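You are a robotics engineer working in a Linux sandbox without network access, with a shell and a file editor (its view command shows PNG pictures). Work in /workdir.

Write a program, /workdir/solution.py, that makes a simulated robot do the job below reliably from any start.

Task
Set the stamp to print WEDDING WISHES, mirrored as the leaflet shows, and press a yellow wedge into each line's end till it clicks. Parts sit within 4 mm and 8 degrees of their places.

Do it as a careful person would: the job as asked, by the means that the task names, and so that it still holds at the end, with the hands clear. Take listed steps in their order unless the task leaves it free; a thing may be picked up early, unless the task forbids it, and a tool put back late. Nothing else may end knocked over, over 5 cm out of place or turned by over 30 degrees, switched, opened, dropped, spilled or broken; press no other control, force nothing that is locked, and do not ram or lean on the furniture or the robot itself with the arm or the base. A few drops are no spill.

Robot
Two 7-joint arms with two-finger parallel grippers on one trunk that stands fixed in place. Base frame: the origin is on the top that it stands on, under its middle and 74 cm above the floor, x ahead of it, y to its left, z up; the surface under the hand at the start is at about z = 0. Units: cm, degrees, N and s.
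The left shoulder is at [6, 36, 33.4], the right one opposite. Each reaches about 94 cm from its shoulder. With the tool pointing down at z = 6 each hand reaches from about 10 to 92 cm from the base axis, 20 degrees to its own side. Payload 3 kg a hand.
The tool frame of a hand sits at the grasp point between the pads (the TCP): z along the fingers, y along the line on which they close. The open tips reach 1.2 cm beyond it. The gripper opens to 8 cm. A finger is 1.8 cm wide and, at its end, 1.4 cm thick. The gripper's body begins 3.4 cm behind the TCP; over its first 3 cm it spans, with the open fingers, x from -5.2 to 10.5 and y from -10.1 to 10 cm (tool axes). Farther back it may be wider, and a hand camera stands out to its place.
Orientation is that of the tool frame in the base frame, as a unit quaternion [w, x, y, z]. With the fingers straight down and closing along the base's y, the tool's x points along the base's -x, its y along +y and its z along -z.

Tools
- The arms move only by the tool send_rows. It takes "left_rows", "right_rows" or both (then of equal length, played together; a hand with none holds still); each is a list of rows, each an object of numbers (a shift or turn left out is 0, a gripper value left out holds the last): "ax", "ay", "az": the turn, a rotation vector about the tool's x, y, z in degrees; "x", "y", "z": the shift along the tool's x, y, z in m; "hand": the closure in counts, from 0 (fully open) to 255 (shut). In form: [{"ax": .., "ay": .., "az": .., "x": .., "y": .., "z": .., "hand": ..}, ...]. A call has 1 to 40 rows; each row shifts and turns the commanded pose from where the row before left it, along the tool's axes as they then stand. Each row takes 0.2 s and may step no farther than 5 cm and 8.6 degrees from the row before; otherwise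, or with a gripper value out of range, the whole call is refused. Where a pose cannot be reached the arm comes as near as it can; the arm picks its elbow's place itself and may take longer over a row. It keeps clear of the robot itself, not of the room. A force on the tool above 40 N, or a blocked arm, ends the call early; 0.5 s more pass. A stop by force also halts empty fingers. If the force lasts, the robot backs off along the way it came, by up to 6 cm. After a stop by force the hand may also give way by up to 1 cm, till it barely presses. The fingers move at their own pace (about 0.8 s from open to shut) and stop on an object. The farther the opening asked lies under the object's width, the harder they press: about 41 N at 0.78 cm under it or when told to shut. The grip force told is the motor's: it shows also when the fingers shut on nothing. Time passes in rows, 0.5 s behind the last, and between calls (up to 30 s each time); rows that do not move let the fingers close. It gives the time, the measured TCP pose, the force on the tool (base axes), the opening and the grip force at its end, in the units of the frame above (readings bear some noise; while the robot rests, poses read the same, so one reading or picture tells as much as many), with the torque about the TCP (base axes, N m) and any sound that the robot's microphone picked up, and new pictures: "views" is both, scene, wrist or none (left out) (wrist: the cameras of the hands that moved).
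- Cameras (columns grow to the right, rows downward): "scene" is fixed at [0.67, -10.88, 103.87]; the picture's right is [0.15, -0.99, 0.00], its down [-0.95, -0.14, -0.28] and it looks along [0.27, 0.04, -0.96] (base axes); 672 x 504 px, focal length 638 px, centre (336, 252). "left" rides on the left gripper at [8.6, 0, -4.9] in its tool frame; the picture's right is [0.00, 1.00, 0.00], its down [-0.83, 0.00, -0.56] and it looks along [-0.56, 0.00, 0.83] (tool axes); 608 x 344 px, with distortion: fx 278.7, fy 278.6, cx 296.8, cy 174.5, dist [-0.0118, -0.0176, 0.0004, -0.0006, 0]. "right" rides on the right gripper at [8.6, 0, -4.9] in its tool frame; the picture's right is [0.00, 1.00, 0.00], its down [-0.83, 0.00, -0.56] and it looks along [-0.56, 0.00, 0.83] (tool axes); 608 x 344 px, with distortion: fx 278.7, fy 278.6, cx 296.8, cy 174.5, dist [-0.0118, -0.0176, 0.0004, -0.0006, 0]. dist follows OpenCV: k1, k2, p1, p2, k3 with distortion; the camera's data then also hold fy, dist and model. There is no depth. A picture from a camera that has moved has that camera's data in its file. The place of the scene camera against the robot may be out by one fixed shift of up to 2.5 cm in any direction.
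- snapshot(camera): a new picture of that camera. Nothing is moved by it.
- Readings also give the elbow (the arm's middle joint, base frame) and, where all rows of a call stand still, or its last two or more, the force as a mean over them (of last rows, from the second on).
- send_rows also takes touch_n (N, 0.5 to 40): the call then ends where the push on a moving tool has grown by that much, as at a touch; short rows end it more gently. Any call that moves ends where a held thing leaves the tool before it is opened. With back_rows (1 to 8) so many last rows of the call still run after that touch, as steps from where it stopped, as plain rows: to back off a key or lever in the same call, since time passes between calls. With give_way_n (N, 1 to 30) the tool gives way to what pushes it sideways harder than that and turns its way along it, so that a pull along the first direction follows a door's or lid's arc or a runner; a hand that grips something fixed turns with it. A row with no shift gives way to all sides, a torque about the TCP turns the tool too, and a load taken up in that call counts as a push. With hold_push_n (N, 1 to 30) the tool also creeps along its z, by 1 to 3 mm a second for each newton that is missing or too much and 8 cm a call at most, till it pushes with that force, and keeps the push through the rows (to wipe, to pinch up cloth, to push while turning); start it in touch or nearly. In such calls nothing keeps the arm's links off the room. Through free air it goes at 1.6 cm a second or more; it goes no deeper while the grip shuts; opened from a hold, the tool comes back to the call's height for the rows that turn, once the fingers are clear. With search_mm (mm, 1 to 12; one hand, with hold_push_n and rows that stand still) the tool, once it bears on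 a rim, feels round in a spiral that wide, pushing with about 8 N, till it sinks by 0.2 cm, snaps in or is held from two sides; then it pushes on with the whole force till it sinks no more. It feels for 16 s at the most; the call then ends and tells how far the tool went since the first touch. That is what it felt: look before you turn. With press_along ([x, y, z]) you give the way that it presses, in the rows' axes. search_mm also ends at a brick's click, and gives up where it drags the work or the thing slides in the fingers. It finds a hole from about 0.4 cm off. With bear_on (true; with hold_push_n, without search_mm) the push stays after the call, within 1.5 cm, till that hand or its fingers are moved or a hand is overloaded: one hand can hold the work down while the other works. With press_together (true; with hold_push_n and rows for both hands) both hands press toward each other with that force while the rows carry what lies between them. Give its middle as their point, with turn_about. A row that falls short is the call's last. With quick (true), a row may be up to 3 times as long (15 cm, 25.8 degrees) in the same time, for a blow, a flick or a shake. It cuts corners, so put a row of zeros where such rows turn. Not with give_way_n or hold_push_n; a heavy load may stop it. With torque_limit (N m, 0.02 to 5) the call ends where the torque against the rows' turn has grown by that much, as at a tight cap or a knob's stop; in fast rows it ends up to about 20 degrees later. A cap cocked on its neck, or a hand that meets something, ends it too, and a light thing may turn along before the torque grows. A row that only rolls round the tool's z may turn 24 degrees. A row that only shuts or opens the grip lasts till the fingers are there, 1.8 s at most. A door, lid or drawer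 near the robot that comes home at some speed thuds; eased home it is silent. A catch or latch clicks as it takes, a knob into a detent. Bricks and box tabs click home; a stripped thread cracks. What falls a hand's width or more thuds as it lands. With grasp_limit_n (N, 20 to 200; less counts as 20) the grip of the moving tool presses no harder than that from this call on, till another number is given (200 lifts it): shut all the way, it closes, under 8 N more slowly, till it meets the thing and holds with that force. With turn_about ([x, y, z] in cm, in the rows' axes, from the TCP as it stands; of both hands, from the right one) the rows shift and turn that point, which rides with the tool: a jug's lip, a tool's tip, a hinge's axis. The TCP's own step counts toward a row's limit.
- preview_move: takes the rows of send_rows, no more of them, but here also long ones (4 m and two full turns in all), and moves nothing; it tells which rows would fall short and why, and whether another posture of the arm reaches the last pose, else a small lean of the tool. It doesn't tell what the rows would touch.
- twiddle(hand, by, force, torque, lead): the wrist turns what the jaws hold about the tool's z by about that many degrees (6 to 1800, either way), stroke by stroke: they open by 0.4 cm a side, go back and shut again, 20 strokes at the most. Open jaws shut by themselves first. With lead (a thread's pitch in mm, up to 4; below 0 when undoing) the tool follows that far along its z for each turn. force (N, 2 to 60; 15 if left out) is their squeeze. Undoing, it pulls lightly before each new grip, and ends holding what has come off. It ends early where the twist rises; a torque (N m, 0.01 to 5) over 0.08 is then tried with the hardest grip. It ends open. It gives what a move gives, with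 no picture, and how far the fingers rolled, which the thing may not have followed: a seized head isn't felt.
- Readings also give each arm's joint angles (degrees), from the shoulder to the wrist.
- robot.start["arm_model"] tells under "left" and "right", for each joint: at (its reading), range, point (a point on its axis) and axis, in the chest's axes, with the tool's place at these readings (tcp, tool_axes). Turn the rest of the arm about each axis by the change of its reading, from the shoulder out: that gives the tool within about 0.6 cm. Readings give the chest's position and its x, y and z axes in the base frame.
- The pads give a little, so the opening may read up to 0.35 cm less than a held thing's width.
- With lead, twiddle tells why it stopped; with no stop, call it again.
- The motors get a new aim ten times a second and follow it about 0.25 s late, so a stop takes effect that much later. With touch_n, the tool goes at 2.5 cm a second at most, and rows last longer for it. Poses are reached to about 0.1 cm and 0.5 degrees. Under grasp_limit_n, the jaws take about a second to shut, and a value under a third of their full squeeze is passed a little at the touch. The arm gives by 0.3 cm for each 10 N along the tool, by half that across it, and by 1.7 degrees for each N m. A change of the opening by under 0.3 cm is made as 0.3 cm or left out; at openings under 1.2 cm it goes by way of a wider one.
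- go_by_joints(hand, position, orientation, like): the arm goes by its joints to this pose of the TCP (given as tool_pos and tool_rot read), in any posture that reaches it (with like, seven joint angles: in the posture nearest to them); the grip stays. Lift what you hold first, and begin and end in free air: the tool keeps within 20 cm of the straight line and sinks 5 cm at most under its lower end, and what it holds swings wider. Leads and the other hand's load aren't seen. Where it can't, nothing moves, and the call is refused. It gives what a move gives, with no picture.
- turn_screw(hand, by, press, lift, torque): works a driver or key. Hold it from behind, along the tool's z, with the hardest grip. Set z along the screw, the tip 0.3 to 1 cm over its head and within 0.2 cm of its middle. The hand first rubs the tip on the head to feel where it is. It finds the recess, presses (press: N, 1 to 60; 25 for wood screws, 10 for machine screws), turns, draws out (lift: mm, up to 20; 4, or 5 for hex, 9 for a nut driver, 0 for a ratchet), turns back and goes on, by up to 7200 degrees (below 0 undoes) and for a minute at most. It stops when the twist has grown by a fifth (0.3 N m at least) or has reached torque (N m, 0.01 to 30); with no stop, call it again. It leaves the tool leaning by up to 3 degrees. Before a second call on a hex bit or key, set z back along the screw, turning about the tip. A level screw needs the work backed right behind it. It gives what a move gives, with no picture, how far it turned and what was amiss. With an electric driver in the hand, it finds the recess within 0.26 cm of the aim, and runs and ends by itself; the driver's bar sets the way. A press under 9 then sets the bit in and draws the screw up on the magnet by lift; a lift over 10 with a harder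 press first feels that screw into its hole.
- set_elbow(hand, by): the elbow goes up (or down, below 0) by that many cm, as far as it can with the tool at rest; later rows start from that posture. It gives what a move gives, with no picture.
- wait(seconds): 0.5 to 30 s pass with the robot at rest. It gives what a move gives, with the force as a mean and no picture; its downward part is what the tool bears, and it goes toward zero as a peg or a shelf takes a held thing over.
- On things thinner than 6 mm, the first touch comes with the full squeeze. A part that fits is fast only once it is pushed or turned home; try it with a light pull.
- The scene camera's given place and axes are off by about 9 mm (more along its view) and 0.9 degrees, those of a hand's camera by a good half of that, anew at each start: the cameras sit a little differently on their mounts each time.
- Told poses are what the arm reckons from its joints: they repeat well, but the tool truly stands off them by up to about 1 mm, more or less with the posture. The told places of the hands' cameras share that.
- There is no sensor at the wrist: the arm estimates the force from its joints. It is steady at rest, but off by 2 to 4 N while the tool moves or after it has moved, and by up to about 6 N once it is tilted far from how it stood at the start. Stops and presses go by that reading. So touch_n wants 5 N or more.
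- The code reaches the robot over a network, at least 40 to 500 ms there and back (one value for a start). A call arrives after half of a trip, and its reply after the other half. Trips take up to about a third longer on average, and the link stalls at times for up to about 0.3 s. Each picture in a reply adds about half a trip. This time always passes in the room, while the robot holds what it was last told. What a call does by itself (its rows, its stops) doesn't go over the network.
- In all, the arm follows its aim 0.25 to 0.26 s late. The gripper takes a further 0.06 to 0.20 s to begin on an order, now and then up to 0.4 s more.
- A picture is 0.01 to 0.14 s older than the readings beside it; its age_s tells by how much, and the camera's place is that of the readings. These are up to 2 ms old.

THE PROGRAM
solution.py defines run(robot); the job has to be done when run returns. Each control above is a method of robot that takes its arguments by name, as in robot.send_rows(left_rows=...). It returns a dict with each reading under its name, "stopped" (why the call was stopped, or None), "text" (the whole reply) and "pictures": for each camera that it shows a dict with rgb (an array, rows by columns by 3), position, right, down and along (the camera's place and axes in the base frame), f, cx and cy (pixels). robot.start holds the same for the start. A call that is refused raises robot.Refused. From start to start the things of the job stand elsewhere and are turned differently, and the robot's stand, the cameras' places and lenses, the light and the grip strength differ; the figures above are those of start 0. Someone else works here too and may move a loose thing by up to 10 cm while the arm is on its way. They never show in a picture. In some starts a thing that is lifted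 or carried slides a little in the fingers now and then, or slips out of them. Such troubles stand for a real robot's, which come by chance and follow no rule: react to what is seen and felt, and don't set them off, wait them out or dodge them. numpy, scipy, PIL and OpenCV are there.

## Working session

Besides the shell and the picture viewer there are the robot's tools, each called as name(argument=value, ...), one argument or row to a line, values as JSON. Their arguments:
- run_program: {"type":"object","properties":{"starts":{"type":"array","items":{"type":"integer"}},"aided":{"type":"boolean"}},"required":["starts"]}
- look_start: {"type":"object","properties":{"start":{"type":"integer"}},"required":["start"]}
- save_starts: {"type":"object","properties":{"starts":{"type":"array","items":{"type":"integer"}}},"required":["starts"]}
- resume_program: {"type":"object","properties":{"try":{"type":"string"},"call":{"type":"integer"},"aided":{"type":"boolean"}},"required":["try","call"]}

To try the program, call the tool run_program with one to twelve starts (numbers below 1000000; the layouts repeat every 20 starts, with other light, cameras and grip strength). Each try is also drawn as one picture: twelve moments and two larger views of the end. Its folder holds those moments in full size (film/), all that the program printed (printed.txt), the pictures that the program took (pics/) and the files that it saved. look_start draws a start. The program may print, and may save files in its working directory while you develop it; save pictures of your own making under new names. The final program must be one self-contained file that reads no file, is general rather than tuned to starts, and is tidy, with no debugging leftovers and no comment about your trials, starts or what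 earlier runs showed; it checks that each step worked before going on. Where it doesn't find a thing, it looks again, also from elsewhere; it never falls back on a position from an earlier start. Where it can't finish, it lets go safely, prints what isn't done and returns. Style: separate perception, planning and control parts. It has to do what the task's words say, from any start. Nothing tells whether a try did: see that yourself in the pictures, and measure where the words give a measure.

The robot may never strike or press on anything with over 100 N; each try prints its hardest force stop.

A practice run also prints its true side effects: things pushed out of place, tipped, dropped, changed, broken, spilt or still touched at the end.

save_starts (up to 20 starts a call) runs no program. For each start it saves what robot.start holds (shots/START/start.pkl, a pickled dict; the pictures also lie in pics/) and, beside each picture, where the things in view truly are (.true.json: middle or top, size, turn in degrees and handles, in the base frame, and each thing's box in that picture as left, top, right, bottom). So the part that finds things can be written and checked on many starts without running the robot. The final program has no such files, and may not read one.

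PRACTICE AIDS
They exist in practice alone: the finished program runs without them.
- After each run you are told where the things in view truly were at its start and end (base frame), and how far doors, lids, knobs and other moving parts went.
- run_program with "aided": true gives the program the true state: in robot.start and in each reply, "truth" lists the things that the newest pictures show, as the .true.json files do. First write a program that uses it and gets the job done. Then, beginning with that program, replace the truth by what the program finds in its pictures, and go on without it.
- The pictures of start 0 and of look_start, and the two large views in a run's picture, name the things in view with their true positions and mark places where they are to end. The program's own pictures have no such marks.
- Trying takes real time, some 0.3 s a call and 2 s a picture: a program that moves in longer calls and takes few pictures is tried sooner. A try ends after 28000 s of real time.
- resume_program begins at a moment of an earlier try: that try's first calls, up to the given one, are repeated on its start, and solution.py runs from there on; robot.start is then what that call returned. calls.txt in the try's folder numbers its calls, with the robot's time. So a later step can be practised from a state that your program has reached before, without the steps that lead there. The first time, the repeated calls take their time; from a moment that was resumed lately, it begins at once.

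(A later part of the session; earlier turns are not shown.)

run_program(
  starts=[101,102,103,104,105,106,108,109,110,111],
  aided=true,
)

```text
start 101: the program ran to its end; ended at 1447 s after 856 calls; force stops 0; side effects: none; picture: runs/023_start101/film.png
truly, at the start (base frame, cm): type holder middle [37.7, -7.0, 1.4], turned 109.0 degrees; letter w block middle [29.0, -34.5, 1.5], turned -86.0 degrees; letter e block middle [38.6, 32.6, 1.5], turned 166.0 degrees; letter d block middle [36.0, -41.5, 1.5], turned -90.0 degrees; letter d block middle [38.2, 24.1, 1.5], turned 88.0 degrees; letter i block middle [32.5, 16.0, 1.5], turned 87.0 degrees; letter n block middle [36.0, -27.5, 1.5], turned -86.0 degrees; letter g block middle [43.2, 21.7, 1.5], turned -95.0 degrees; letter w block middle [43.8, -50.8, 1.1], turned -44.0 degrees; letter i block middle [32.9, 24.5, 1.5], turned 18.0 degrees; letter s block middle [29.0, -41.5, 1.5], turned -81.0 degrees; letter h block middle [36.0, -34.5, 1.5], turned -93.0 degrees; letter e block middle [28.7, 32.0, 1.5], turned -134.0 degrees; letter s block middle [29.0, 21.5, 1.5], turned -91.0 degrees; locking wedge middle [43.4, 14.7, 1.3], turned -88.0 degrees; locking wedge middle [29.0, -27.5, 1.3], turned -90.0 degrees
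truly, at the end (base frame, cm): type holder middle [37.3, -6.7, 1.4], turned 108.0 degrees; letter w block middle [37.6, -1.2, 2.9], turned 108.0 degrees; letter e block middle [34.0, -3.3, 2.9], turned 108.0 degrees; letter d block middle [35.1, -6.7, 2.9], turned 108.0 degrees; letter d block middle [34.5, -5.0, 2.9], turned 108.0 degrees; letter i block middle [35.6, -8.5, 2.9], turned 108.0 degrees; letter n block middle [36.3, -10.2, 2.9], turned -72.0 degrees; letter g block middle [36.8, -11.9, 2.9], turned 108.0 degrees; letter w block middle [33.4, -1.6, 2.9], turned 108.0 degrees; letter i block middle [38.1, -2.9, 2.9], turned -72.0 degrees; letter s block middle [40.4, -9.7, 2.9], turned -72.0 degrees; letter h block middle [39.3, -6.3, 2.9], turned -72.0 degrees; letter e block middle [39.9, -8.0, 2.9], turned 108.0 degrees; letter s block middle [38.7, -4.6, 2.9], turned -72.0 degrees; locking wedge middle [40.9, -11.3, 2.7], turned -72.0 degrees; locking wedge middle [37.3, -13.5, 2.7], turned -72.0 degrees
PULL 3
PROOF [4, 3]
The stamp is set and locked.
seated 15 views 110 real 1236s

start 102: the program ran to its end; ended at 1285 s after 831 calls; force stops 0; side effects: none; picture: runs/023_start102/film.png
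truly, at the start (base frame, cm): type holder middle [29.4, 2.8, 1.4], turned -94.0 degrees; letter w block middle [28.4, -24.2, 1.5], turned -95.0 degrees; letter e block middle [23.6, 42.9, 1.5], turned 86.0 degrees; letter d block middle [34.3, -32.2, 1.5], turned -99.0 degrees; letter d block middle [24.8, 52.8, 1.1], turned 31.0 degrees; letter i block middle [35.5, 31.6, 1.5], turned 83.0 degrees; letter n block middle [36.4, -18.4, 1.5], turned -95.0 degrees; letter g block middle [41.4, 33.3, 1.5], turned -97.0 degrees; letter w block middle [45.5, -27.1, 1.5], turned -35.0 degrees; letter i block middle [23.1, 28.2, 1.5], turned -75.0 degrees; letter s block middle [27.4, -31.1, 1.5], turned -90.0 degrees; letter h block middle [35.3, -25.3, 1.5], turned -102.0 degrees; letter e block middle [28.5, 29.0, 1.5], turned -70.0 degrees; letter s block middle [36.5, 49.5, 1.1], turned -153.0 degrees; locking wedge middle [41.4, 26.3, 1.3], turned -90.0 degrees; locking wedge middle [29.5, -17.3, 1.3], turned -99.0 degrees
truly, at the end (base frame, cm): type holder middle [29.3, 2.5, 1.4], turned -94.0 degrees; letter w block middle [31.0, -3.7, 2.9], turned -95.0 degrees; letter e block middle [27.5, 4.7, 2.9], turned -94.0 degrees; letter d block middle [31.2, -0.1, 2.9], turned -95.0 degrees; letter d block middle [31.3, 1.7, 2.9], turned -95.0 degrees; letter i block middle [31.5, 3.4, 2.9], turned 85.0 degrees; letter n block middle [31.6, 5.2, 2.9], turned -95.0 degrees; letter g block middle [31.8, 7.0, 2.9], turned -95.0 degrees; letter w block middle [26.9, -2.5, 2.9], turned -95.0 degrees; letter i block middle [27.0, -0.7, 2.9], turned -95.0 degrees; letter s block middle [27.6, 6.5, 2.9], turned -94.0 degrees; letter h block middle [27.3, 2.9, 2.9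], turned -94.0 degrees; letter e block middle [31.1, -1.9, 2.9], turned -95.0 degrees; letter s block middle [27.2, 1.1, 2.9], turned 86.0 degrees; locking wedge middle [31.9, 8.7, 2.7], turned -94.0 degrees; locking wedge middle [27.7, 8.2, 2.7], turned -94.0 degrees
Trying again: the fingers didn't close on the D
PULL 11
pull failed Trouble('the fingers met something over the E')
The stamp is set and locked.
seated 15 views 113 real 1106s

start 103: the program ran to its end; ended at 1372 s after 978 calls; force stops 0; side effects: none; picture: runs/023_start103/film.png
truly, at the start (base frame, cm): type holder middle [34.2, 6.2, 1.4], turned 94.0 degrees; letter w block middle [27.7, -24.5, 1.5], turned -84.0 degrees; letter e block middle [24.5, 33.2, 1.5], turned -165.0 degrees; letter d block middle [34.9, -31.3, 1.5], turned -88.0 degrees; letter d block middle [30.8, 27.2, 1.5], turned 62.0 degrees; letter i block middle [36.6, 35.5, 1.5], turned -1.0 degrees; letter n block middle [34.5, -17.3, 1.5], turned -84.0 degrees; letter g block middle [43.0, 33.5, 1.5], turned -97.0 degrees; letter w block middle [40.9, -29.4, 1.5], turned 49.0 degrees; letter i block middle [34.0, 41.9, 1.5], turned -45.0 degrees; letter s block middle [27.9, -31.5, 1.5], turned -79.0 degrees; letter h block middle [34.7, -24.3, 1.5], turned -91.0 degrees; letter e block middle [21.8, 27.0, 1.1], turned 18.0 degrees; letter s block middle [28.3, 52.6, 1.1], turned 160.0 degrees; locking wedge middle [43.0, 26.5, 1.3], turned -90.0 degrees; locking wedge middle [27.5, -17.5, 1.3], turned -88.0 degrees
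truly, at the end (base frame, cm): type holder middle [34.0, 7.0, 1.4], turned 95.0 degrees; letter w block middle [31.4, 12.9, 2.9], turned 95.0 degrees; letter e block middle [36.2, 5.1, 2.9], turned 94.0 degrees; letter d block middle [31.8, 7.5, 2.9], turned 95.0 degrees; letter d block middle [31.8, 9.3, 2.9], turned 95.0 degrees; letter i block middle [35.7, 10.5, 2.9], turned 95.0 degrees; letter n block middle [32.2, 3.9, 2.9], turned 95.0 degrees; letter g block middle [32.3, 2.1, 2.9], turned 96.0 degrees; letter w block middle [35.5, 12.3, 2.9], turned 95.0 degrees; letter i block middle [32.0, 5.7, 2.9], turned -85.0 degrees; letter s block middle [35.8, 8.7, 2.9], turned -86.0 degrees; letter h block middle [36.0, 6.9, 2.9], turned -86.0 degrees; letter e block middle [31.6, 11.1, 2.9], turned 95.0 degrees; letter s block middle [36.3, 3.3, 2.9], turned 95.0 degrees; locking wedge middle [36.5, 1.7, 2.7], turned -84.0 degrees; locking wedge middle [32.5, 0.5, 2.7], turned -84.0 degrees
PULL 3
PROOF [4, 3]
The stamp is set and locked.
seated 15 views 127 real 1227s

start 104: the program ran to its end; ended at 1457 s after 861 calls; force stops 0; side effects: none; picture: runs/023_start104/film.png
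truly, at the start (base frame, cm): type holder middle [29.1, -7.0, 1.4], turned 34.0 degrees; letter w block middle [29.0, -39.5, 1.5], turned -86.0 degrees; letter e block middle [32.0, 11.1, 1.5], turned -112.0 degrees; letter d block middle [36.0, -46.5, 1.5], turned -90.0 degrees; letter d block middle [37.9, 21.8, 1.5], turned 152.0 degrees; letter i block middle [28.6, 28.5, 1.5], turned -173.0 degrees; letter n block middle [36.0, -32.5, 1.5], turned -86.0 degrees; letter g block middle [43.0, 18.5, 1.5], turned -97.0 degrees; letter w block middle [51.3, -41.2, 1.1], turned -170.0 degrees; letter i block middle [29.2, 36.8, 1.1], turned 55.0 degrees; letter s block middle [29.0, -46.5, 1.5], turned -81.0 degrees; letter h block middle [36.0, -39.5, 1.5], turned -93.0 degrees; letter e block middle [27.1, 14.8, 1.5], turned 169.0 degrees; letter s block middle [36.7, 33.6, 1.1], turned 36.0 degrees; locking wedge middle [43.0, 11.5, 1.3], turned -90.0 degrees; locking wedge middle [29.0, -32.5, 1.3], turned -90.0 degrees
truly, at the end (base frame, cm): type holder middle [29.7, -6.7, 1.4], turned 35.0 degrees; letter w block middle [33.5, -1.6, 2.9], turned 35.0 degrees; letter e block middle [32.1, -2.6, 2.9], turned 35.0 degrees; letter d block middle [29.0, -4.6, 2.9], turned 35.0 degrees; letter d block middle [30.6, -3.6, 2.9], turned 35.0 degrees; letter i block middle [33.6, -6.5, 2.9], turned -145.0 degrees; letter n block middle [26.1, -6.6, 2.9], turned -145.0 degrees; letter g block middle [24.5, -7.7, 2.9], turned 34.0 degrees; letter w block middle [35.1, -5.5, 2.9], turned 35.0 degrees; letter i block middle [27.6, -5.6, 2.9], turned 35.0 degrees; letter s block middle [27.6, -10.6, 2.9], turned -146.0 degrees; letter h block middle [30.6, -8.5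, 2.9], turned -145.0 degrees; letter e block middle [29.2, -9.6, 2.9], turned 35.0 degrees; letter s block middle [32.1, -7.5, 2.9], turned 34.0 degrees; locking wedge middle [26.3, -11.5, 2.7], turned -145.0 degrees; locking wedge middle [23.2, -8.6, 2.7], turned -145.0 degrees
Trying again: the right hand has no free way
PULL 11
PROOF [10, 11]
The stamp is set and locked.
seated 15 views 113 real 1239s

start 105: the program ran to its end; ended at 1337 s after 762 calls; force stops 0; side effects: none; picture: runs/023_start105/film.png
truly, at the start (base frame, cm): type holder middle [38.5, 1.7, 1.4], turned 37.0 degrees; letter w block middle [29.0, -24.5, 1.5], turned -86.0 degrees; letter e block middle [28.4, 49.3, 1.1], turned -104.0 degrees; letter d block middle [36.0, -31.5, 1.5], turned -90.0 degrees; letter d block middle [27.3, 34.8, 1.5], turned 15.0 degrees; letter i block middle [24.7, 38.7, 1.5], turned 175.0 degrees; letter n block middle [36.0, -17.5, 1.5], turned -86.0 degrees; letter g block middle [43.0, 33.5, 1.5], turned -97.0 degrees; letter w block middle [40.9, -41.6, 1.1], turned 33.0 degrees; letter i block middle [28.2, 44.5, 1.5], turned -143.0 degrees; letter s block middle [29.0, -31.5, 1.5], turned -81.0 degrees; letter h block middle [36.0, -24.5, 1.5], turned -93.0 degrees; letter e block middle [31.0, 29.9, 1.5], turned -40.0 degrees; letter s block middle [27.1, 27.0, 1.5], turned 1.0 degrees; locking wedge middle [43.0, 26.5, 1.3], turned -90.0 degrees; locking wedge middle [29.0, -17.5, 1.3], turned -90.0 degrees
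truly, at the end (base frame, cm): type holder middle [39.2, 2.3, 1.4], turned 37.0 degrees; letter w block middle [44.6, 3.7, 2.9], turned 37.0 degrees; letter e block middle [38.7, -0.5, 2.9], turned 37.0 degrees; letter d block middle [39.9, 5.4, 2.9], turned 37.0 degrees; letter d block middle [38.5, 4.3, 2.9], turned 37.0 degrees; letter i block middle [43.1, 2.7, 2.9], turned -143.0 degrees; letter n block middle [35.6, 2.2, 2.9], turned -143.0 degrees; letter g block middle [34.1, 1.1, 2.9], turned 37.0 degrees; letter w block middle [42.8, 7.6, 2.9], turned 37.0 degrees; letter i block middle [37.0, 3.2, 2.9], turned -143.0 degrees; letter s block middle [41.7, 1.6, 2.9], turned -143.0 degrees; letter h block middle [40.2, 0.5, 2.9], turned -143.0 degrees; letter e block middle [41.3, 6.5, 2.9], turned 37.0 degrees; letter s block middle [37.3, -1.7, 2.9], turned 36.0 degrees; locking wedge middle [36.0, -2.6, 2.7], turned -143.0 degrees; locking wedge middle [32.8, 0.1, 2.7], turned -144.0 degrees
Trying again: the W isn't where it was
PULL 11
pull failed Trouble('the fingers met something over the E')
The stamp is set and locked.
seated 15 views 88 real 1179s

start 106: the program ran to its end; ended at 1235 s after 911 calls; force stops 0; side effects: none; picture: runs/023_start106/film.png
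truly, at the start (base frame, cm): type holder middle [37.7, 6.5, 1.4], turned 72.0 degrees; letter w block middle [28.1, -19.8, 1.5], turned -80.0 degrees; letter e block middle [32.9, 46.0, 1.5], turned 70.0 degrees; letter d block middle [35.8, -26.0, 1.5], turned -84.0 degrees; letter d block middle [30.6, 31.8, 1.5], turned 70.0 degrees; letter i block middle [37.2, 56.1, 1.1], turned 157.0 degrees; letter n block middle [34.3, -12.1, 1.5], turned -80.0 degrees; letter g block middle [43.9, 37.5, 1.5], turned -94.0 degrees; letter w block middle [39.7, -22.9, 1.5], turned 170.0 degrees; letter i block middle [26.2, 47.6, 1.5], turned 171.0 degrees; letter s block middle [28.8, -26.7, 1.5], turned -75.0 degrees; letter h block middle [35.1, -19.1, 1.5], turned -87.0 degrees; letter e block middle [31.4, 36.7, 1.5], turned -15.0 degrees; letter s block middle [29.2, 43.0, 1.5], turned -98.0 degrees; locking wedge middle [44.3, 30.5, 1.3], turned -87.0 degrees; locking wedge middle [27.4, -12.8, 1.3], turned -84.0 degrees
truly, at the end (base frame, cm): type holder middle [38.0, 7.3, 1.4], turned 71.0 degrees; letter w block middle [41.6, 11.5, 2.9], turned 71.0 degrees; letter e block middle [37.4, 12.0, 2.9], turned 71.0 degrees; letter d block middle [36.2, 8.6, 2.9], turned 72.0 degrees; letter d block middle [36.8, 10.3, 2.9], turned 72.0 degrees; letter i block middle [35.7, 6.9, 2.9], turned -108.0 degrees; letter n block middle [35.1, 5.2, 2.9], turned -108.0 degrees; letter g block middle [34.5, 3.4, 2.9], turned 71.0 degrees; letter w block middle [38.0, 13.7, 2.9], turned 71.0 degrees; letter i block middle [40.9, 9.8, 2.9], turned 71.0 degrees; letter s block middle [40.4, 8.1, 2.9], turned -109.0 degrees; letter h block middle [39.8, 6.4, 2.9], turned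 -109.0 degrees; letter e block middle [39.3, 4.7, 2.9], turned 71.0 degrees; letter s block middle [38.7, 2.9, 2.9], turned -108.0 degrees; locking wedge middle [38.2, 1.4, 2.7], turned -109.0 degrees; locking wedge middle [34.0, 1.8, 2.7], turned -109.0 degrees
Trying again: the W isn't where it was
PULL 5
PROOF [4, 5]
The stamp is set and locked.
seated 15 views 121 real 1169s

start 108: the program ran to its end; ended at 1237 s after 920 calls; force stops 0; side effects: none; picture: runs/023_start108/film.png
truly, at the start (base frame, cm): type holder middle [35.3, -12.2, 1.4], turned -36.0 degrees; letter w block middle [28.5, -39.4, 1.5], turned -78.0 degrees; letter e block middle [28.5, 35.3, 1.1], turned -10.0 degrees; letter d block middle [36.4, -45.4, 1.5], turned -82.0 degrees; letter d block middle [33.1, 26.3, 1.5], turned 50.0 degrees; letter i block middle [23.4, 35.5, 1.1], turned -113.0 degrees; letter n block middle [34.5, -31.5, 1.5], turned -78.0 degrees; letter g block middle [41.7, 14.8, 1.5], turned -106.0 degrees; letter w block middle [40.4, -43.4, 1.5], turned 19.0 degrees; letter i block middle [29.5, 13.1, 1.5], turned -64.0 degrees; letter s block middle [29.5, -46.3, 1.5], turned -73.0 degrees; letter h block middle [35.5, -38.4, 1.5], turned -85.0 degrees; letter e block middle [24.9, 12.7, 1.5], turned -22.0 degrees; letter s block middle [27.1, 27.8, 1.5], turned 137.0 degrees; locking wedge middle [40.6, 7.8, 1.3], turned -99.0 degrees; locking wedge middle [27.6, -32.5, 1.3], turned -82.0 degrees
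truly, at the end (base frame, cm): type holder middle [35.6, -12.4, 1.4], turned -36.0 degrees; letter w block middle [38.6, -17.2, 2.9], turned -36.0 degrees; letter e block middle [32.8, -12.9, 2.9], turned -36.0 degrees; letter d block middle [37.4, -11.1, 2.9], turned -36.0 degrees; letter d block middle [38.8, -12.2, 2.9], turned -36.0 degrees; letter i block middle [37.1, -16.1, 2.9], turned -36.0 degrees; letter n block middle [34.5, -9.0, 2.9], turned -36.0 degrees; letter g block middle [32.9, -7.9, 2.9], turned -36.0 degrees; letter w block middle [41.7, -14.3, 2.9], turned -36.0 degrees; letter i block middle [35.9, -10.1, 2.9], turned -36.0 degrees; letter s block middle [31.3, -11.8, 2.9], turned -36.0 degrees; letter h block middle [34.2, -13.9, 2.9], turned -36.0 degrees; letter e block middle [40.3, -13.3, 2.9], turned -36.0 degrees; letter s block middle [35.7, -15.0, 2.9], turned 144.0 degrees; locking wedge middle [31.6, -7.0, 2.7], turned -36.0 degrees; locking wedge middle [29.9, -10.9, 2.7], turned -36.0 degrees
PULL 12
PROOF [12]
The stamp is set and locked.
seated 15 views 115 real 1129s

start 109: the program ran to its end; ended at 1750 s after 1053 calls; force stops 0; side effects: none; picture: runs/023_start109/film.png
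truly, at the start (base frame, cm): type holder middle [27.3, -9.2, 1.4], turned -168.0 degrees; letter e block middle [36.7, 21.1, 1.5], turned 103.0 degrees; letter d block middle [34.2, -51.8, 1.5], turned -91.0 degrees; letter d block middle [24.9, 21.7, 1.5], turned -104.0 degrees; letter i block middle [28.1, 8.1, 1.5], turned 159.0 degrees; letter n block middle [34.5, -37.8, 1.5], turned -87.0 degrees; letter g block middle [43.0, 13.5, 1.5], turned -97.0 degrees; letter w block middle [42.2, -51.2, 1.5], turned 38.0 degrees; letter i block middle [23.3, 31.4, 1.1], turned -129.0 degrees; letter h block middle [34.3, -44.8, 1.5], turned -94.0 degrees; letter e block middle [19.7, 6.7, 1.1], turned -174.0 degrees; letter s block middle [35.9, 15.6, 1.5], turned 132.0 degrees; locking wedge middle [43.0, 6.5, 1.3], turned -90.0 degrees; locking wedge middle [27.5, -37.7, 1.3], turned -91.0 degrees; stamp leaflet middle [62.6, -12.0, 13.3], turned -91.0 degrees; green letter tray middle [34.3, -44.8, 0.6], turned -91.0 degrees
truly, at the end (base frame, cm): type holder middle [27.1, -9.3, 1.4], turned -168.0 degrees; letter w block middle [21.5, -8.4, 2.9], turned -168.0 degrees; letter e block middle [28.6, -6.9, 2.9], turned -168.0 degrees; letter d block middle [26.8, -11.5, 2.9], turned -169.0 degrees; letter d block middle [25.0, -11.9, 2.9], turned -169.0 degrees; letter i block middle [23.3, -8.0, 2.9], turned 12.0 degrees; letter n block middle [30.3, -10.8, 2.9], turned -169.0 degrees; letter g block middle [32.1, -10.5, 2.9], turned -168.0 degrees; letter w block middle [21.5, -12.6, 2.9], turned -168.0 degrees; letter i block middle [28.6, -11.2, 2.9], turned -169.0 degrees; letter s block middle [30.5, -6.6, 2.9], turned 11.0 degrees; letter h block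 middle [26.9, -7.3, 2.9], turned -168.0 degrees; letter e block middle [23.3, -12.3, 2.9], turned -169.0 degrees; letter s block middle [25.1, -7.7, 2.9], turned 11.0 degrees; locking wedge middle [33.7, -10.1, 2.7], turned 12.0 degrees; locking wedge middle [32.0, -6.2, 2.7], turned -169.0 degrees
PULL 4
pull failed Trouble('the fingers met something over the I')
Trying again: the wedge isn't where it was
Trying again: the wedge isn't where it was
Trying again: the fingers met something over the wedge
Trying again: the fingers met something over the wedge
The stamp is set and locked.
seated 15 views 151 real 1541s

start 110: the program ran to its end; ended at 1278 s after 755 calls; force stops 0; side effects: none; picture: runs/023_start110/film.png
truly, at the start (base frame, cm): type holder middle [37.1, -3.1, 1.4], turned 44.0 degrees; letter w block middle [29.0, -34.5, 1.5], turned -86.0 degrees; letter e block middle [35.4, 40.5, 1.1], turned -126.0 degrees; letter d block middle [36.0, -41.5, 1.5], turned -90.0 degrees; letter d block middle [24.4, 38.8, 1.1], turned 117.0 degrees; letter i block middle [27.3, 18.3, 1.5], turned -69.0 degrees; letter n block middle [36.0, -27.5, 1.5], turned -86.0 degrees; letter g block middle [43.0, 23.5, 1.5], turned -97.0 degrees; letter w block middle [36.6, -49.8, 1.1], turned 28.0 degrees; letter i block middle [25.5, 28.4, 1.5], turned 28.0 degrees; letter s block middle [29.0, -41.5, 1.5], turned -81.0 degrees; letter h block middle [36.0, -34.5, 1.5], turned -93.0 degrees; letter e block middle [34.2, 18.1, 1.5], turned 93.0 degrees; letter s block middle [30.6, 32.6, 1.5], turned 3.0 degrees; locking wedge middle [43.0, 16.5, 1.3], turned -90.0 degrees; locking wedge middle [29.0, -27.5, 1.3], turned -90.0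 degrees
truly, at the end (base frame, cm): type holder middle [37.5, -2.8, 1.4], turned 44.0 degrees; letter w block middle [40.5, 3.0, 2.9], turned 44.0 degrees; letter e block middle [37.5, -5.7, 2.9], turned 44.0 degrees; letter d block middle [36.6, -0.8, 2.9], turned 44.0 degrees; letter d block middle [37.9, 0.5, 2.9], turned 44.0 degrees; letter i block middle [35.3, -2.0, 2.9], turned -136.0 degrees; letter n block middle [34.0, -3.3, 2.9], turned -137.0 degrees; letter g block middle [32.6, -4.6, 2.9], turned 44.0 degrees; letter w block middle [42.7, -0.6, 2.9], turned 44.0 degrees; letter i block middle [41.4, -1.9, 2.9], turned 44.0 degrees; letter s block middle [36.2, -7.0, 2.9], turned -136.0 degrees; letter h block middle [38.8, -4.4, 2.9], turned -136.0 degrees; letter e block middle [39.2, 1.7, 2.9], turned 44.0 degrees; letter s block middle [40.1, -3.2, 2.9], turned 44.0 degrees; locking wedge middle [35.0, -8.1, 2.7], turned -136.0 degrees; locking wedge middle [31.5, -5.7, 2.7], turned -136.0 degrees
PULL 6
PROOF [5, 6]
Trying again: the G isn't where it was
The stamp is set and locked.
seated 15 views 102 real 1127s

start 111: the program ran to its end; ended at 1155 s after 770 calls; force stops 1, the hardest at 40 N; side effects: none; picture: runs/023_start111/film.png
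truly, at the start (base frame, cm): type holder middle [29.9, -8.2, 1.4], turned -4.0 degrees; letter w block middle [29.1, -41.2, 1.5], turned -84.0 degrees; letter e block middle [35.0, 15.2, 1.5], turned -94.0 degrees; letter d block middle [36.4, -47.9, 1.5], turned -88.0 degrees; letter d block middle [32.5, 11.0, 1.5], turned -65.0 degrees; letter i block middle [39.3, 25.2, 1.5], turned -24.0 degrees; letter n block middle [35.9, -33.9, 1.5], turned -84.0 degrees; letter g block middle [43.0, 18.5, 1.5], turned -97.0 degrees; letter w block middle [42.6, -44.7, 1.5], turned 99.0 degrees; letter i block middle [24.8, 17.6, 1.5], turned 144.0 degrees; letter s block middle [29.4, -48.2, 1.5], turned -79.0 degrees; letter h block middle [36.1, -40.9, 1.5], turned -91.0 degrees; letter e block middle [30.7, 22.1, 1.5], turned 178.0 degrees; letter s block middle [25.4, 12.1, 1.5], turned -104.0 degrees; locking wedge middle [43.0, 11.5, 1.3], turned -90.0 degrees; locking wedge middle [28.9, -34.2, 1.3], turned -88.0 degrees
truly, at the end (base frame, cm): type holder middle [30.6, -8.2, 1.4], turned -4.0 degrees; letter w block middle [35.6, -10.6, 2.9], turned -4.0 degrees; letter e block middle [35.0, -6.4, 2.9], turned -4.0 degrees; letter d block middle [31.4, -6.2, 2.9], turned -4.0 degrees; letter d block middle [33.2, -6.3, 2.9], turned -4.0 degrees; letter i block middle [33.8, -10.5, 2.9], turned -4.0 degrees; letter n block middle [27.8, -5.9, 2.9], turned -4.0 degrees; letter g block middle [26.0, -5.9, 2.9], turned -4.0 degrees; letter w block middle [36.8, -6.6, 2.9], turned -4.0 degrees; letter i block middle [29.6, -6.1, 2.9], turned 176.0 degrees; letter s block middle [26.6, -9.9, 2.9], turned -4.0 degrees; letter h block middle [30.2, -10.2, 2.9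], turned -4.0 degrees; letter e block middle [28.4, -10.1, 2.9], turned -4.0 degrees; letter s block middle [32.0, -10.4, 2.9], turned 176.0 degrees; locking wedge middle [24.3, -5.7, 2.7], turned 176.0 degrees; locking wedge middle [24.9, -9.9, 2.7], turned -4.0 degrees
PULL 6
pull failed Trouble('the fingers met something over the G')
Trying again: stopped in row 1 (left hand): the force on the tool passed its limit at 40 N (the readings are from after the stop); the commanded pose is now the measured one
The stamp is set and locked.
seated 15 views 90 real 1084s
```

```bash
cd /workdir; grep -n -B16 -A14 "passed its limit" runs/023_start111/log.txt | cut -c1-200 | head -50; echo; grep -n -v -e locate_seated -e "^      #" runs/023_start109/log.txt | awk '/pull failed/{f=1} f' | cut -c1-200 | head -90
```

```text
964-      #722 t1090.2 l 5r [23.24, -5.59, 5.39, -184.01, 0.01] o2.08 F[0.5, 0.5, 1.4] j[59, 19, 7, 146, -8, 16, -111] de2   
965-      #723 t1091.5 l 3r [24.01, -5.63, 5.48, -184.36, -0.01] o2.08 F[0.2, 0.0, 1.0] j[58, 19, 7, 145, -8, 17, -112] de2   
966-      #724 t1092.7 l 3r [24.03, -5.68, 4.39, -184.24, -0.01] o2.08 F[0.7, 0.7, 1.5] j[58, 21, 6, 144, -9, 16, -111] de2   
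967-      #725 t1093.8 l 1r [24.03, -5.67, 4.38, -184.24, -0.01] o2.67 F[0.9, 0.6, 1.6] j[58, 21, 6, 144, -9, 16, -111] de2   
968-      #726 t1095.2 l 4r [23.99, -5.64, 8.85, -184.24, -0.01] o2.67 F[2.3, -0.1, -2.1] j[56, 13, 10, 146, -6, 22, -113] de1   
969-      #727 t1096.0 l 1r [23.99, -5.66, 8.85, -184.24, -0.01] o2.67 F[2.0, -0.4, -1.8] j[56, 13, 10, 146, -6, 22, -113] de1   
970-    view85 left held None
971-  = track_holder  True [0.0s]
972-  = locate_seated view85 wedge[-6.3, 2.06, 2.7] turn[0.0, 0.0, 0.0] s0.00 [0.0s]
973-> press  wedge[-6.3, 2.06, 2.7] turn[0.0, 0.0, 0.0] s0.00
974-      #728 t1097.5 l 1r [23.76, -5.59, 9.37, -184.24, -0.01] o0.0 F[1.6, 1.3, 0.0] j[56, 12, 10, 146, -6, 22, -113] de1   
975-      #729 t1098.7 l 3r [23.7, -5.68, 6.42, -184.13, -0.11] o0.0 F[0.8, 0.1, 1.4] j[56, 17, 9, 146, -8, 18, -111] de2   
976-      #730 t1100.5 l 4r [23.84, -5.63, 4.98, -184.13, -0.11] o0.0 F[0.4, -0.1, 1.9] j[57, 20, 8, 145, -10, 16, -110] de2  stopped in row 4 (left hand): the force on the tool changed by as much as 
977-      #731 t1101.3 l 1r [23.82, -5.66, 4.96, -184.01, 0.0] o0.0 F[0.5, 1.9, 5.6] j[57, 20, 8, 145, -10, 16, -110] de2   
978-      #732 t1102.4 l 2r [23.84, -5.67, 4.95, -184.01, 0.0] o0.0 F[-1.0, 3.3, 11.2] j[57, 20, 8, 145, -10, 16, -110] de2   
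979-      #733 t1103.2 l 1r [23.84, -5.67, 4.91, -184.01, 0.12] o0.0 F[-1.7, 5.0, 15.8] j[57, 20, 8, 145, -10, 16, -110] de2   
980:      #734 t1104.2 l 1r [23.8, -5.72, 4.85, -183.9, 0.11] o0.0 F[-0.3, 1.8, 8.5] j[57, 20, 8, 145, -10, 16, -110] de2 snap stopped in row 1 (left hand): the force on the tool passed its limit at 4
981:!! Trying again: stopped in row 1 (left hand): the force on the tool passed its limit at 40 N (the readings are from after the stop); the commanded pose is now the measured one
982-      #735 t1105.7 l 4r [23.78, -5.7, 8.61, -184.01, 0.11] o0.0 F[-0.4, -1.0, -0.3] j[55, 13, 11, 146, -7, 21, -112] de2   
983-  = choose  left wedge[28.91, -34.06, 1.33] turn[0.0, -0.0, 92.1] s0.71 [28.89, -33.67, 2.78, -87.87, 0.0] > [24.55, -9.81, 4.15, -4.12, 0.0] seats=True [0.0s]
984-> take  left wedge[28.91, -34.06, 1.33] turn[0.0, -0.0, 92.1] s0.71 [28.89, -33.67, 2.78, -87.87, 0.0] > [24.55, -9.81, 4.15, -4.12, 0.0] seats=True
985-      #737 t1107.9 l 7r [26.34, -19.67, 8.15, -135.84, -0.11] o3.0 F[0.6, 1.3, -0.6] j[68, 30, 2, 118, -1, 33, -65] de0   
986-      #738 t1110.5 l 7r [28.91, -33.62, 7.56, -87.89, 0.08] o3.0 F[0.3, 1.0, 0.3] j[62, 52, 13, 79, -14, 51, -9] de3   
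987-      #739 t1111.3 l 1r [28.83, -33.66, 7.61, -87.89, -0.08] o3.0 F[0.5, -0.5, 0.6] j[62, 52, 13, 79, -13, 50, -9] de3   
988-    view86 left held None
989-  = locate_loose view86 wedge[28.97, -34.15, 1.33] turn[0.0, 0.0, 91.9] s0.91 [0.0s]
990-      #740 t1112.5 l 2r [29.04, -33.78, 5.53, -88.06, -0.08] o3.0 F[0.0, 1.8, 2.0] j[62, 55, 13, 77, -14, 49, -9] de3   
991-      #741 t1114.5 l 7r [29.03, -33.73, 2.83, -88.06, -0.08] o3.0 F[1.4, -0.3, 2.3] j[62, 58, 12, 76, -14, 48, -9] de3   
992-      #742 t1115.8 l 1r [29.04, -33.73, 2.85, -88.06, -0.08] o2.1 F[1.4, -0.3, 2.5] j[62, 58, 12, 76, -14, 48, -9] de3   
993-      #743 t1117.4 l 5r [29.02, -33.75, 7.67, -87.89, -0.08] o2.1 F[1.0, -0.5, -0.5] j[62, 52, 13, 78, -13, 51, -9] de3   
994-> seat  wedge[-5.4, -2.06, 2.7] turn[0.0, 0.0, 0.0] s0.00
995-      #744 t1119.5 l 7r [26.45, -21.7, 8.17, -45.9, -0.26] o2.1 F[-0.2, -0.5, -0.3] j[64, 32, 6, 113, -6, 34, 29] de2   

885:!! pull failed Trouble('the fingers met something over the I')
887:> inspect  0
890:    view70 left held None
891:  = track_holder  True [0.0s]
905:  = inspect  (view70, ()) [0.2s]
906:PROOF []
907:> search 
910:    view71 left held None
913:    view72 left held None
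917:    view73 left held None
918:> inspect 
921:    view74 left held None
922:  = track_holder  True [0.0s]
936:  = inspect  (view74, ()) [0.2s]
937:> examine_spots  (view71, view72, view73, view74) False 0.11
938:> examine_spots  (view71, view72, view73, view74) True 0.11
939:> examine  view71 [43.22, 6.98, 1.4] wedge
943:    view75 left held None
947:    view76 left held None
950:    view77 left held None
954:    view78 left held None
960:    view79 left held None
961:  = identify_stray (view71, view75, view76, view77, view78, view79) wedge[43.08, 6.5, 1.31] turn[0.0, 0.0, -89.8] s0.80 [1.5s]
962:> examine  view73 [32.53, -6.63, 3.7] wedge
966:    view80 left held None
969:    view81 left held None
972:    view82 left held None
976:    view83 left held None
982:    view84 left held None
983:  = identify_stray (view73, view80, view81, view82, view83, view84) wedge[31.99, -6.19, 1.88] turn[2.1, 4.1, 12.6] s0.51 [1.7s]
984:  = choose  left wedge[43.08, 6.5, 1.31] turn[0.0, 0.0, -89.8] s0.80 [43.08, 6.1, 2.76, -89.84, 0.0] > [34.06, -9.93, 4.15, 11.83, 0.0] seats=True [0.8s]
985:> take  left wedge[43.08, 6.5, 1.31] turn[0.0, 0.0, -89.8] s0.80 [43.08, 6.1, 2.76, -89.84, 0.0] > [34.06, -9.93, 4.15, 11.83, 0.0] seats=True
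989:    view85 left held None
990:  = locate_loose view85 wedge[43.06, 6.48, 1.31] turn[0.0, 0.0, -89.6] s0.92 [0.0s]
995:> seat  wedge[-6.3, 2.06, 2.7] turn[0.0, 0.0, 0.0] s0.00
999:    view86 left held wedge[0.42, -0.0, 1.5] turn[180.0, -0.0, 0.0] s0.00
1000:  = track_holder  True [0.0s]
1001:  = locate_held view86 wedge[0.38, -0.02, 1.45] turn[180.0, -0.0, -0.0] s0.96 [0.1s]
1002:> insert  wedge[-6.3, 2.06, 2.7] turn[0.0, 0.0, 0.0] s0.00 0.70
1011:    view87 left held None
1012:  = track_holder  True [0.0s]
1014:> press  wedge[-6.3, 2.06, 2.7] turn[0.0, 0.0, 0.0] s0.00
1024:  = choose  left wedge[31.99, -6.19, 1.88] turn[2.1, 4.1, 12.6] s0.51 [32.43, -6.09, 3.39, 12.5, 0.0] > [40.0, -6.0, 2.44, 0.0, -4.0] seats=False [5.3s]
1025:> take  left wedge[31.99, -6.19, 1.88] turn[2.1, 4.1, 12.6] s0.51 [32.43, -6.09, 3.39, 12.5, 0.0] > [40.0, -6.0, 2.44, 0.0, -4.0] seats=False
1028:    view88 left held None
1029:  = locate_loose view88 None [0.0s]
1030:!! Trying again: the wedge isn't where it was
1032:> search 
1035:    view89 left held None
1038:    view90 left held None
1041:    view91 left held None
1042:> inspect 
1045:    view92 left held None
1046:  = track_holder  True [0.0s]
1061:  = inspect  (view92, ()) [0.2s]
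1062:> examine_spots  (view89, view90, view91, view92) False 0.11
1063:> examine_spots  (view89, view90, view91, view92) True 0.11
1064:> examine  view89 [32.29, -6.29, 3.7] wedge
1067:    view93 left held None
1070:    view94 left held None
1073:    view95 left held None
1077:    view96 left held None
1083:    view97 left held None
1084:  = identify_stray (view89, view93, view94, view95, view96, view97) wedge[32.08, -6.27, 1.86] turn[-0.0, 0.0, -169.0] s0.52 [1.4s]
1085:  = choose  left wedge[32.08, -6.27, 1.86] turn[-0.0, 0.0, -169.0] s0.52 [32.52, -6.18, 3.28, 10.98, 0.0] > [40.0, -6.0, 2.32, 0.0, 0.0] seats=False [4.8s]
1086:> take  left wedge[32.08, -6.27, 1.86] turn[-0.0, 0.0, -169.0] s0.52 [32.52, -6.18, 3.28, 10.98, 0.0] > [40.0, -6.0, 2.32, 0.0, 0.0] seats=False
1091:    view98 left held None
1092:  = locate_loose view98 None [0.0s]
1093:!! Trying again: the wedge isn't where it was
1095:> search 
1098:    view99 left held None
1101:    view100 left held None
1104:    view101 left held None
1105:> inspect 
1108:    view102 left held None
1109:  = track_holder  True [0.0s]
1124:  = inspect  (view102, ()) [0.2s]
1125:> examine_spots  (view99, view100, view101, view102) False 0.11
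1126:> examine_spots  (view99, view100, view101, view102) True 0.11
1127:> examine  view99 [32.36, -6.29, 3.7] wedge
1130:    view103 left held None
1133:    view104 left held None
1136:    view105 left held None
1140:    view106 left held None
1146:    view107 left held None
1147:  = identify_stray (view99, view103, view104, view105, view106, view107) wedge[32.05, -6.27, 1.85] turn[0.0, 0.0, 12.1] s0.51 [1.6s]
1148:  = choose  left wedge[32.05, -6.27, 1.85] turn[0.0, 0.0, 12.1] s0.51 [32.49, -6.17, 3.27, -167.86, 0.0] > [40.0, -6.0, 2.32, -180.0, 0.0] seats=False [5.5s]
1149:> take  left wedge[32.05, -6.27, 1.85] turn[0.0, 0.0, 12.1] s0.51 [32.49, -6.17, 3.27, -167.86, 0.0] > [40.0, -6.0, 2.32, -180.0, 0.0] seats=False
1152:    view108 left held None
1153:  = locate_loose view108 wedge[32.11, -6.22, 1.85] turn[0.0, 0.0, 11.5] s0.43 [0.0s]
```

```bash
cd /workdir/dev; python3 rv.py 023_start109 2 1.3 73 80 81 83; cd ..; grep -n -v -e locate_seated -e "^      #" -e "  view" runs/023_start109/log.txt | awk -F: '$1>1150' | grep -e identify -e '!!' -e choose -e "examine " | cut -c1-200 | head -40
```

```text
1156:!! Trying again: the fingers met something over the wedge
1211:  = identify_stray (view109, view113, view114, view115, view116, view117) wedge[32.05, -6.26, 1.85] turn[-0.0, -0.0, 11.5] s0.51 [1.5s]
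1212:  = choose  left wedge[32.05, -6.26, 1.85] turn[-0.0, -0.0, 11.5] s0.51 [32.05, -6.26, 3.27, -168.48, 0.0] > [40.0, -6.0, 2.32, -180.0, 0.0] seats=False [5.1s]
1220:!! Trying again: the fingers met something over the wedge
1275:  = identify_stray (view119, view123, view124, view125, view126, view127) None [1.7s]
1373:  = identify_stray (view136, view141, view142, view143, view144, view145) wedge[27.54, -37.63, 1.33] turn[0.0, -0.0, 88.9] s0.80 [1.6s]
1374:  = choose  right wedge[27.54, -37.63, 1.33] turn[0.0, -0.0, 88.9] s0.80 [27.54, -37.63, 2.48, -1.12, 38.0] > [40.0, -6.0, 2.05, 0.0, 38.0] seats=False [0.2s]
1395:  = choose  left wedge[40.03, -6.05, 0.9] turn[-0.0, -0.0, 90.1] s0.00 [40.03, -5.65, 2.35, -89.85, 0.0] > [32.37, -6.04, 4.15, -168.15, 0.0] seats=True [0.1s]
1464:!! The stamp is set and locked.
1465:!! seated 15 views 151 real 1541s
```

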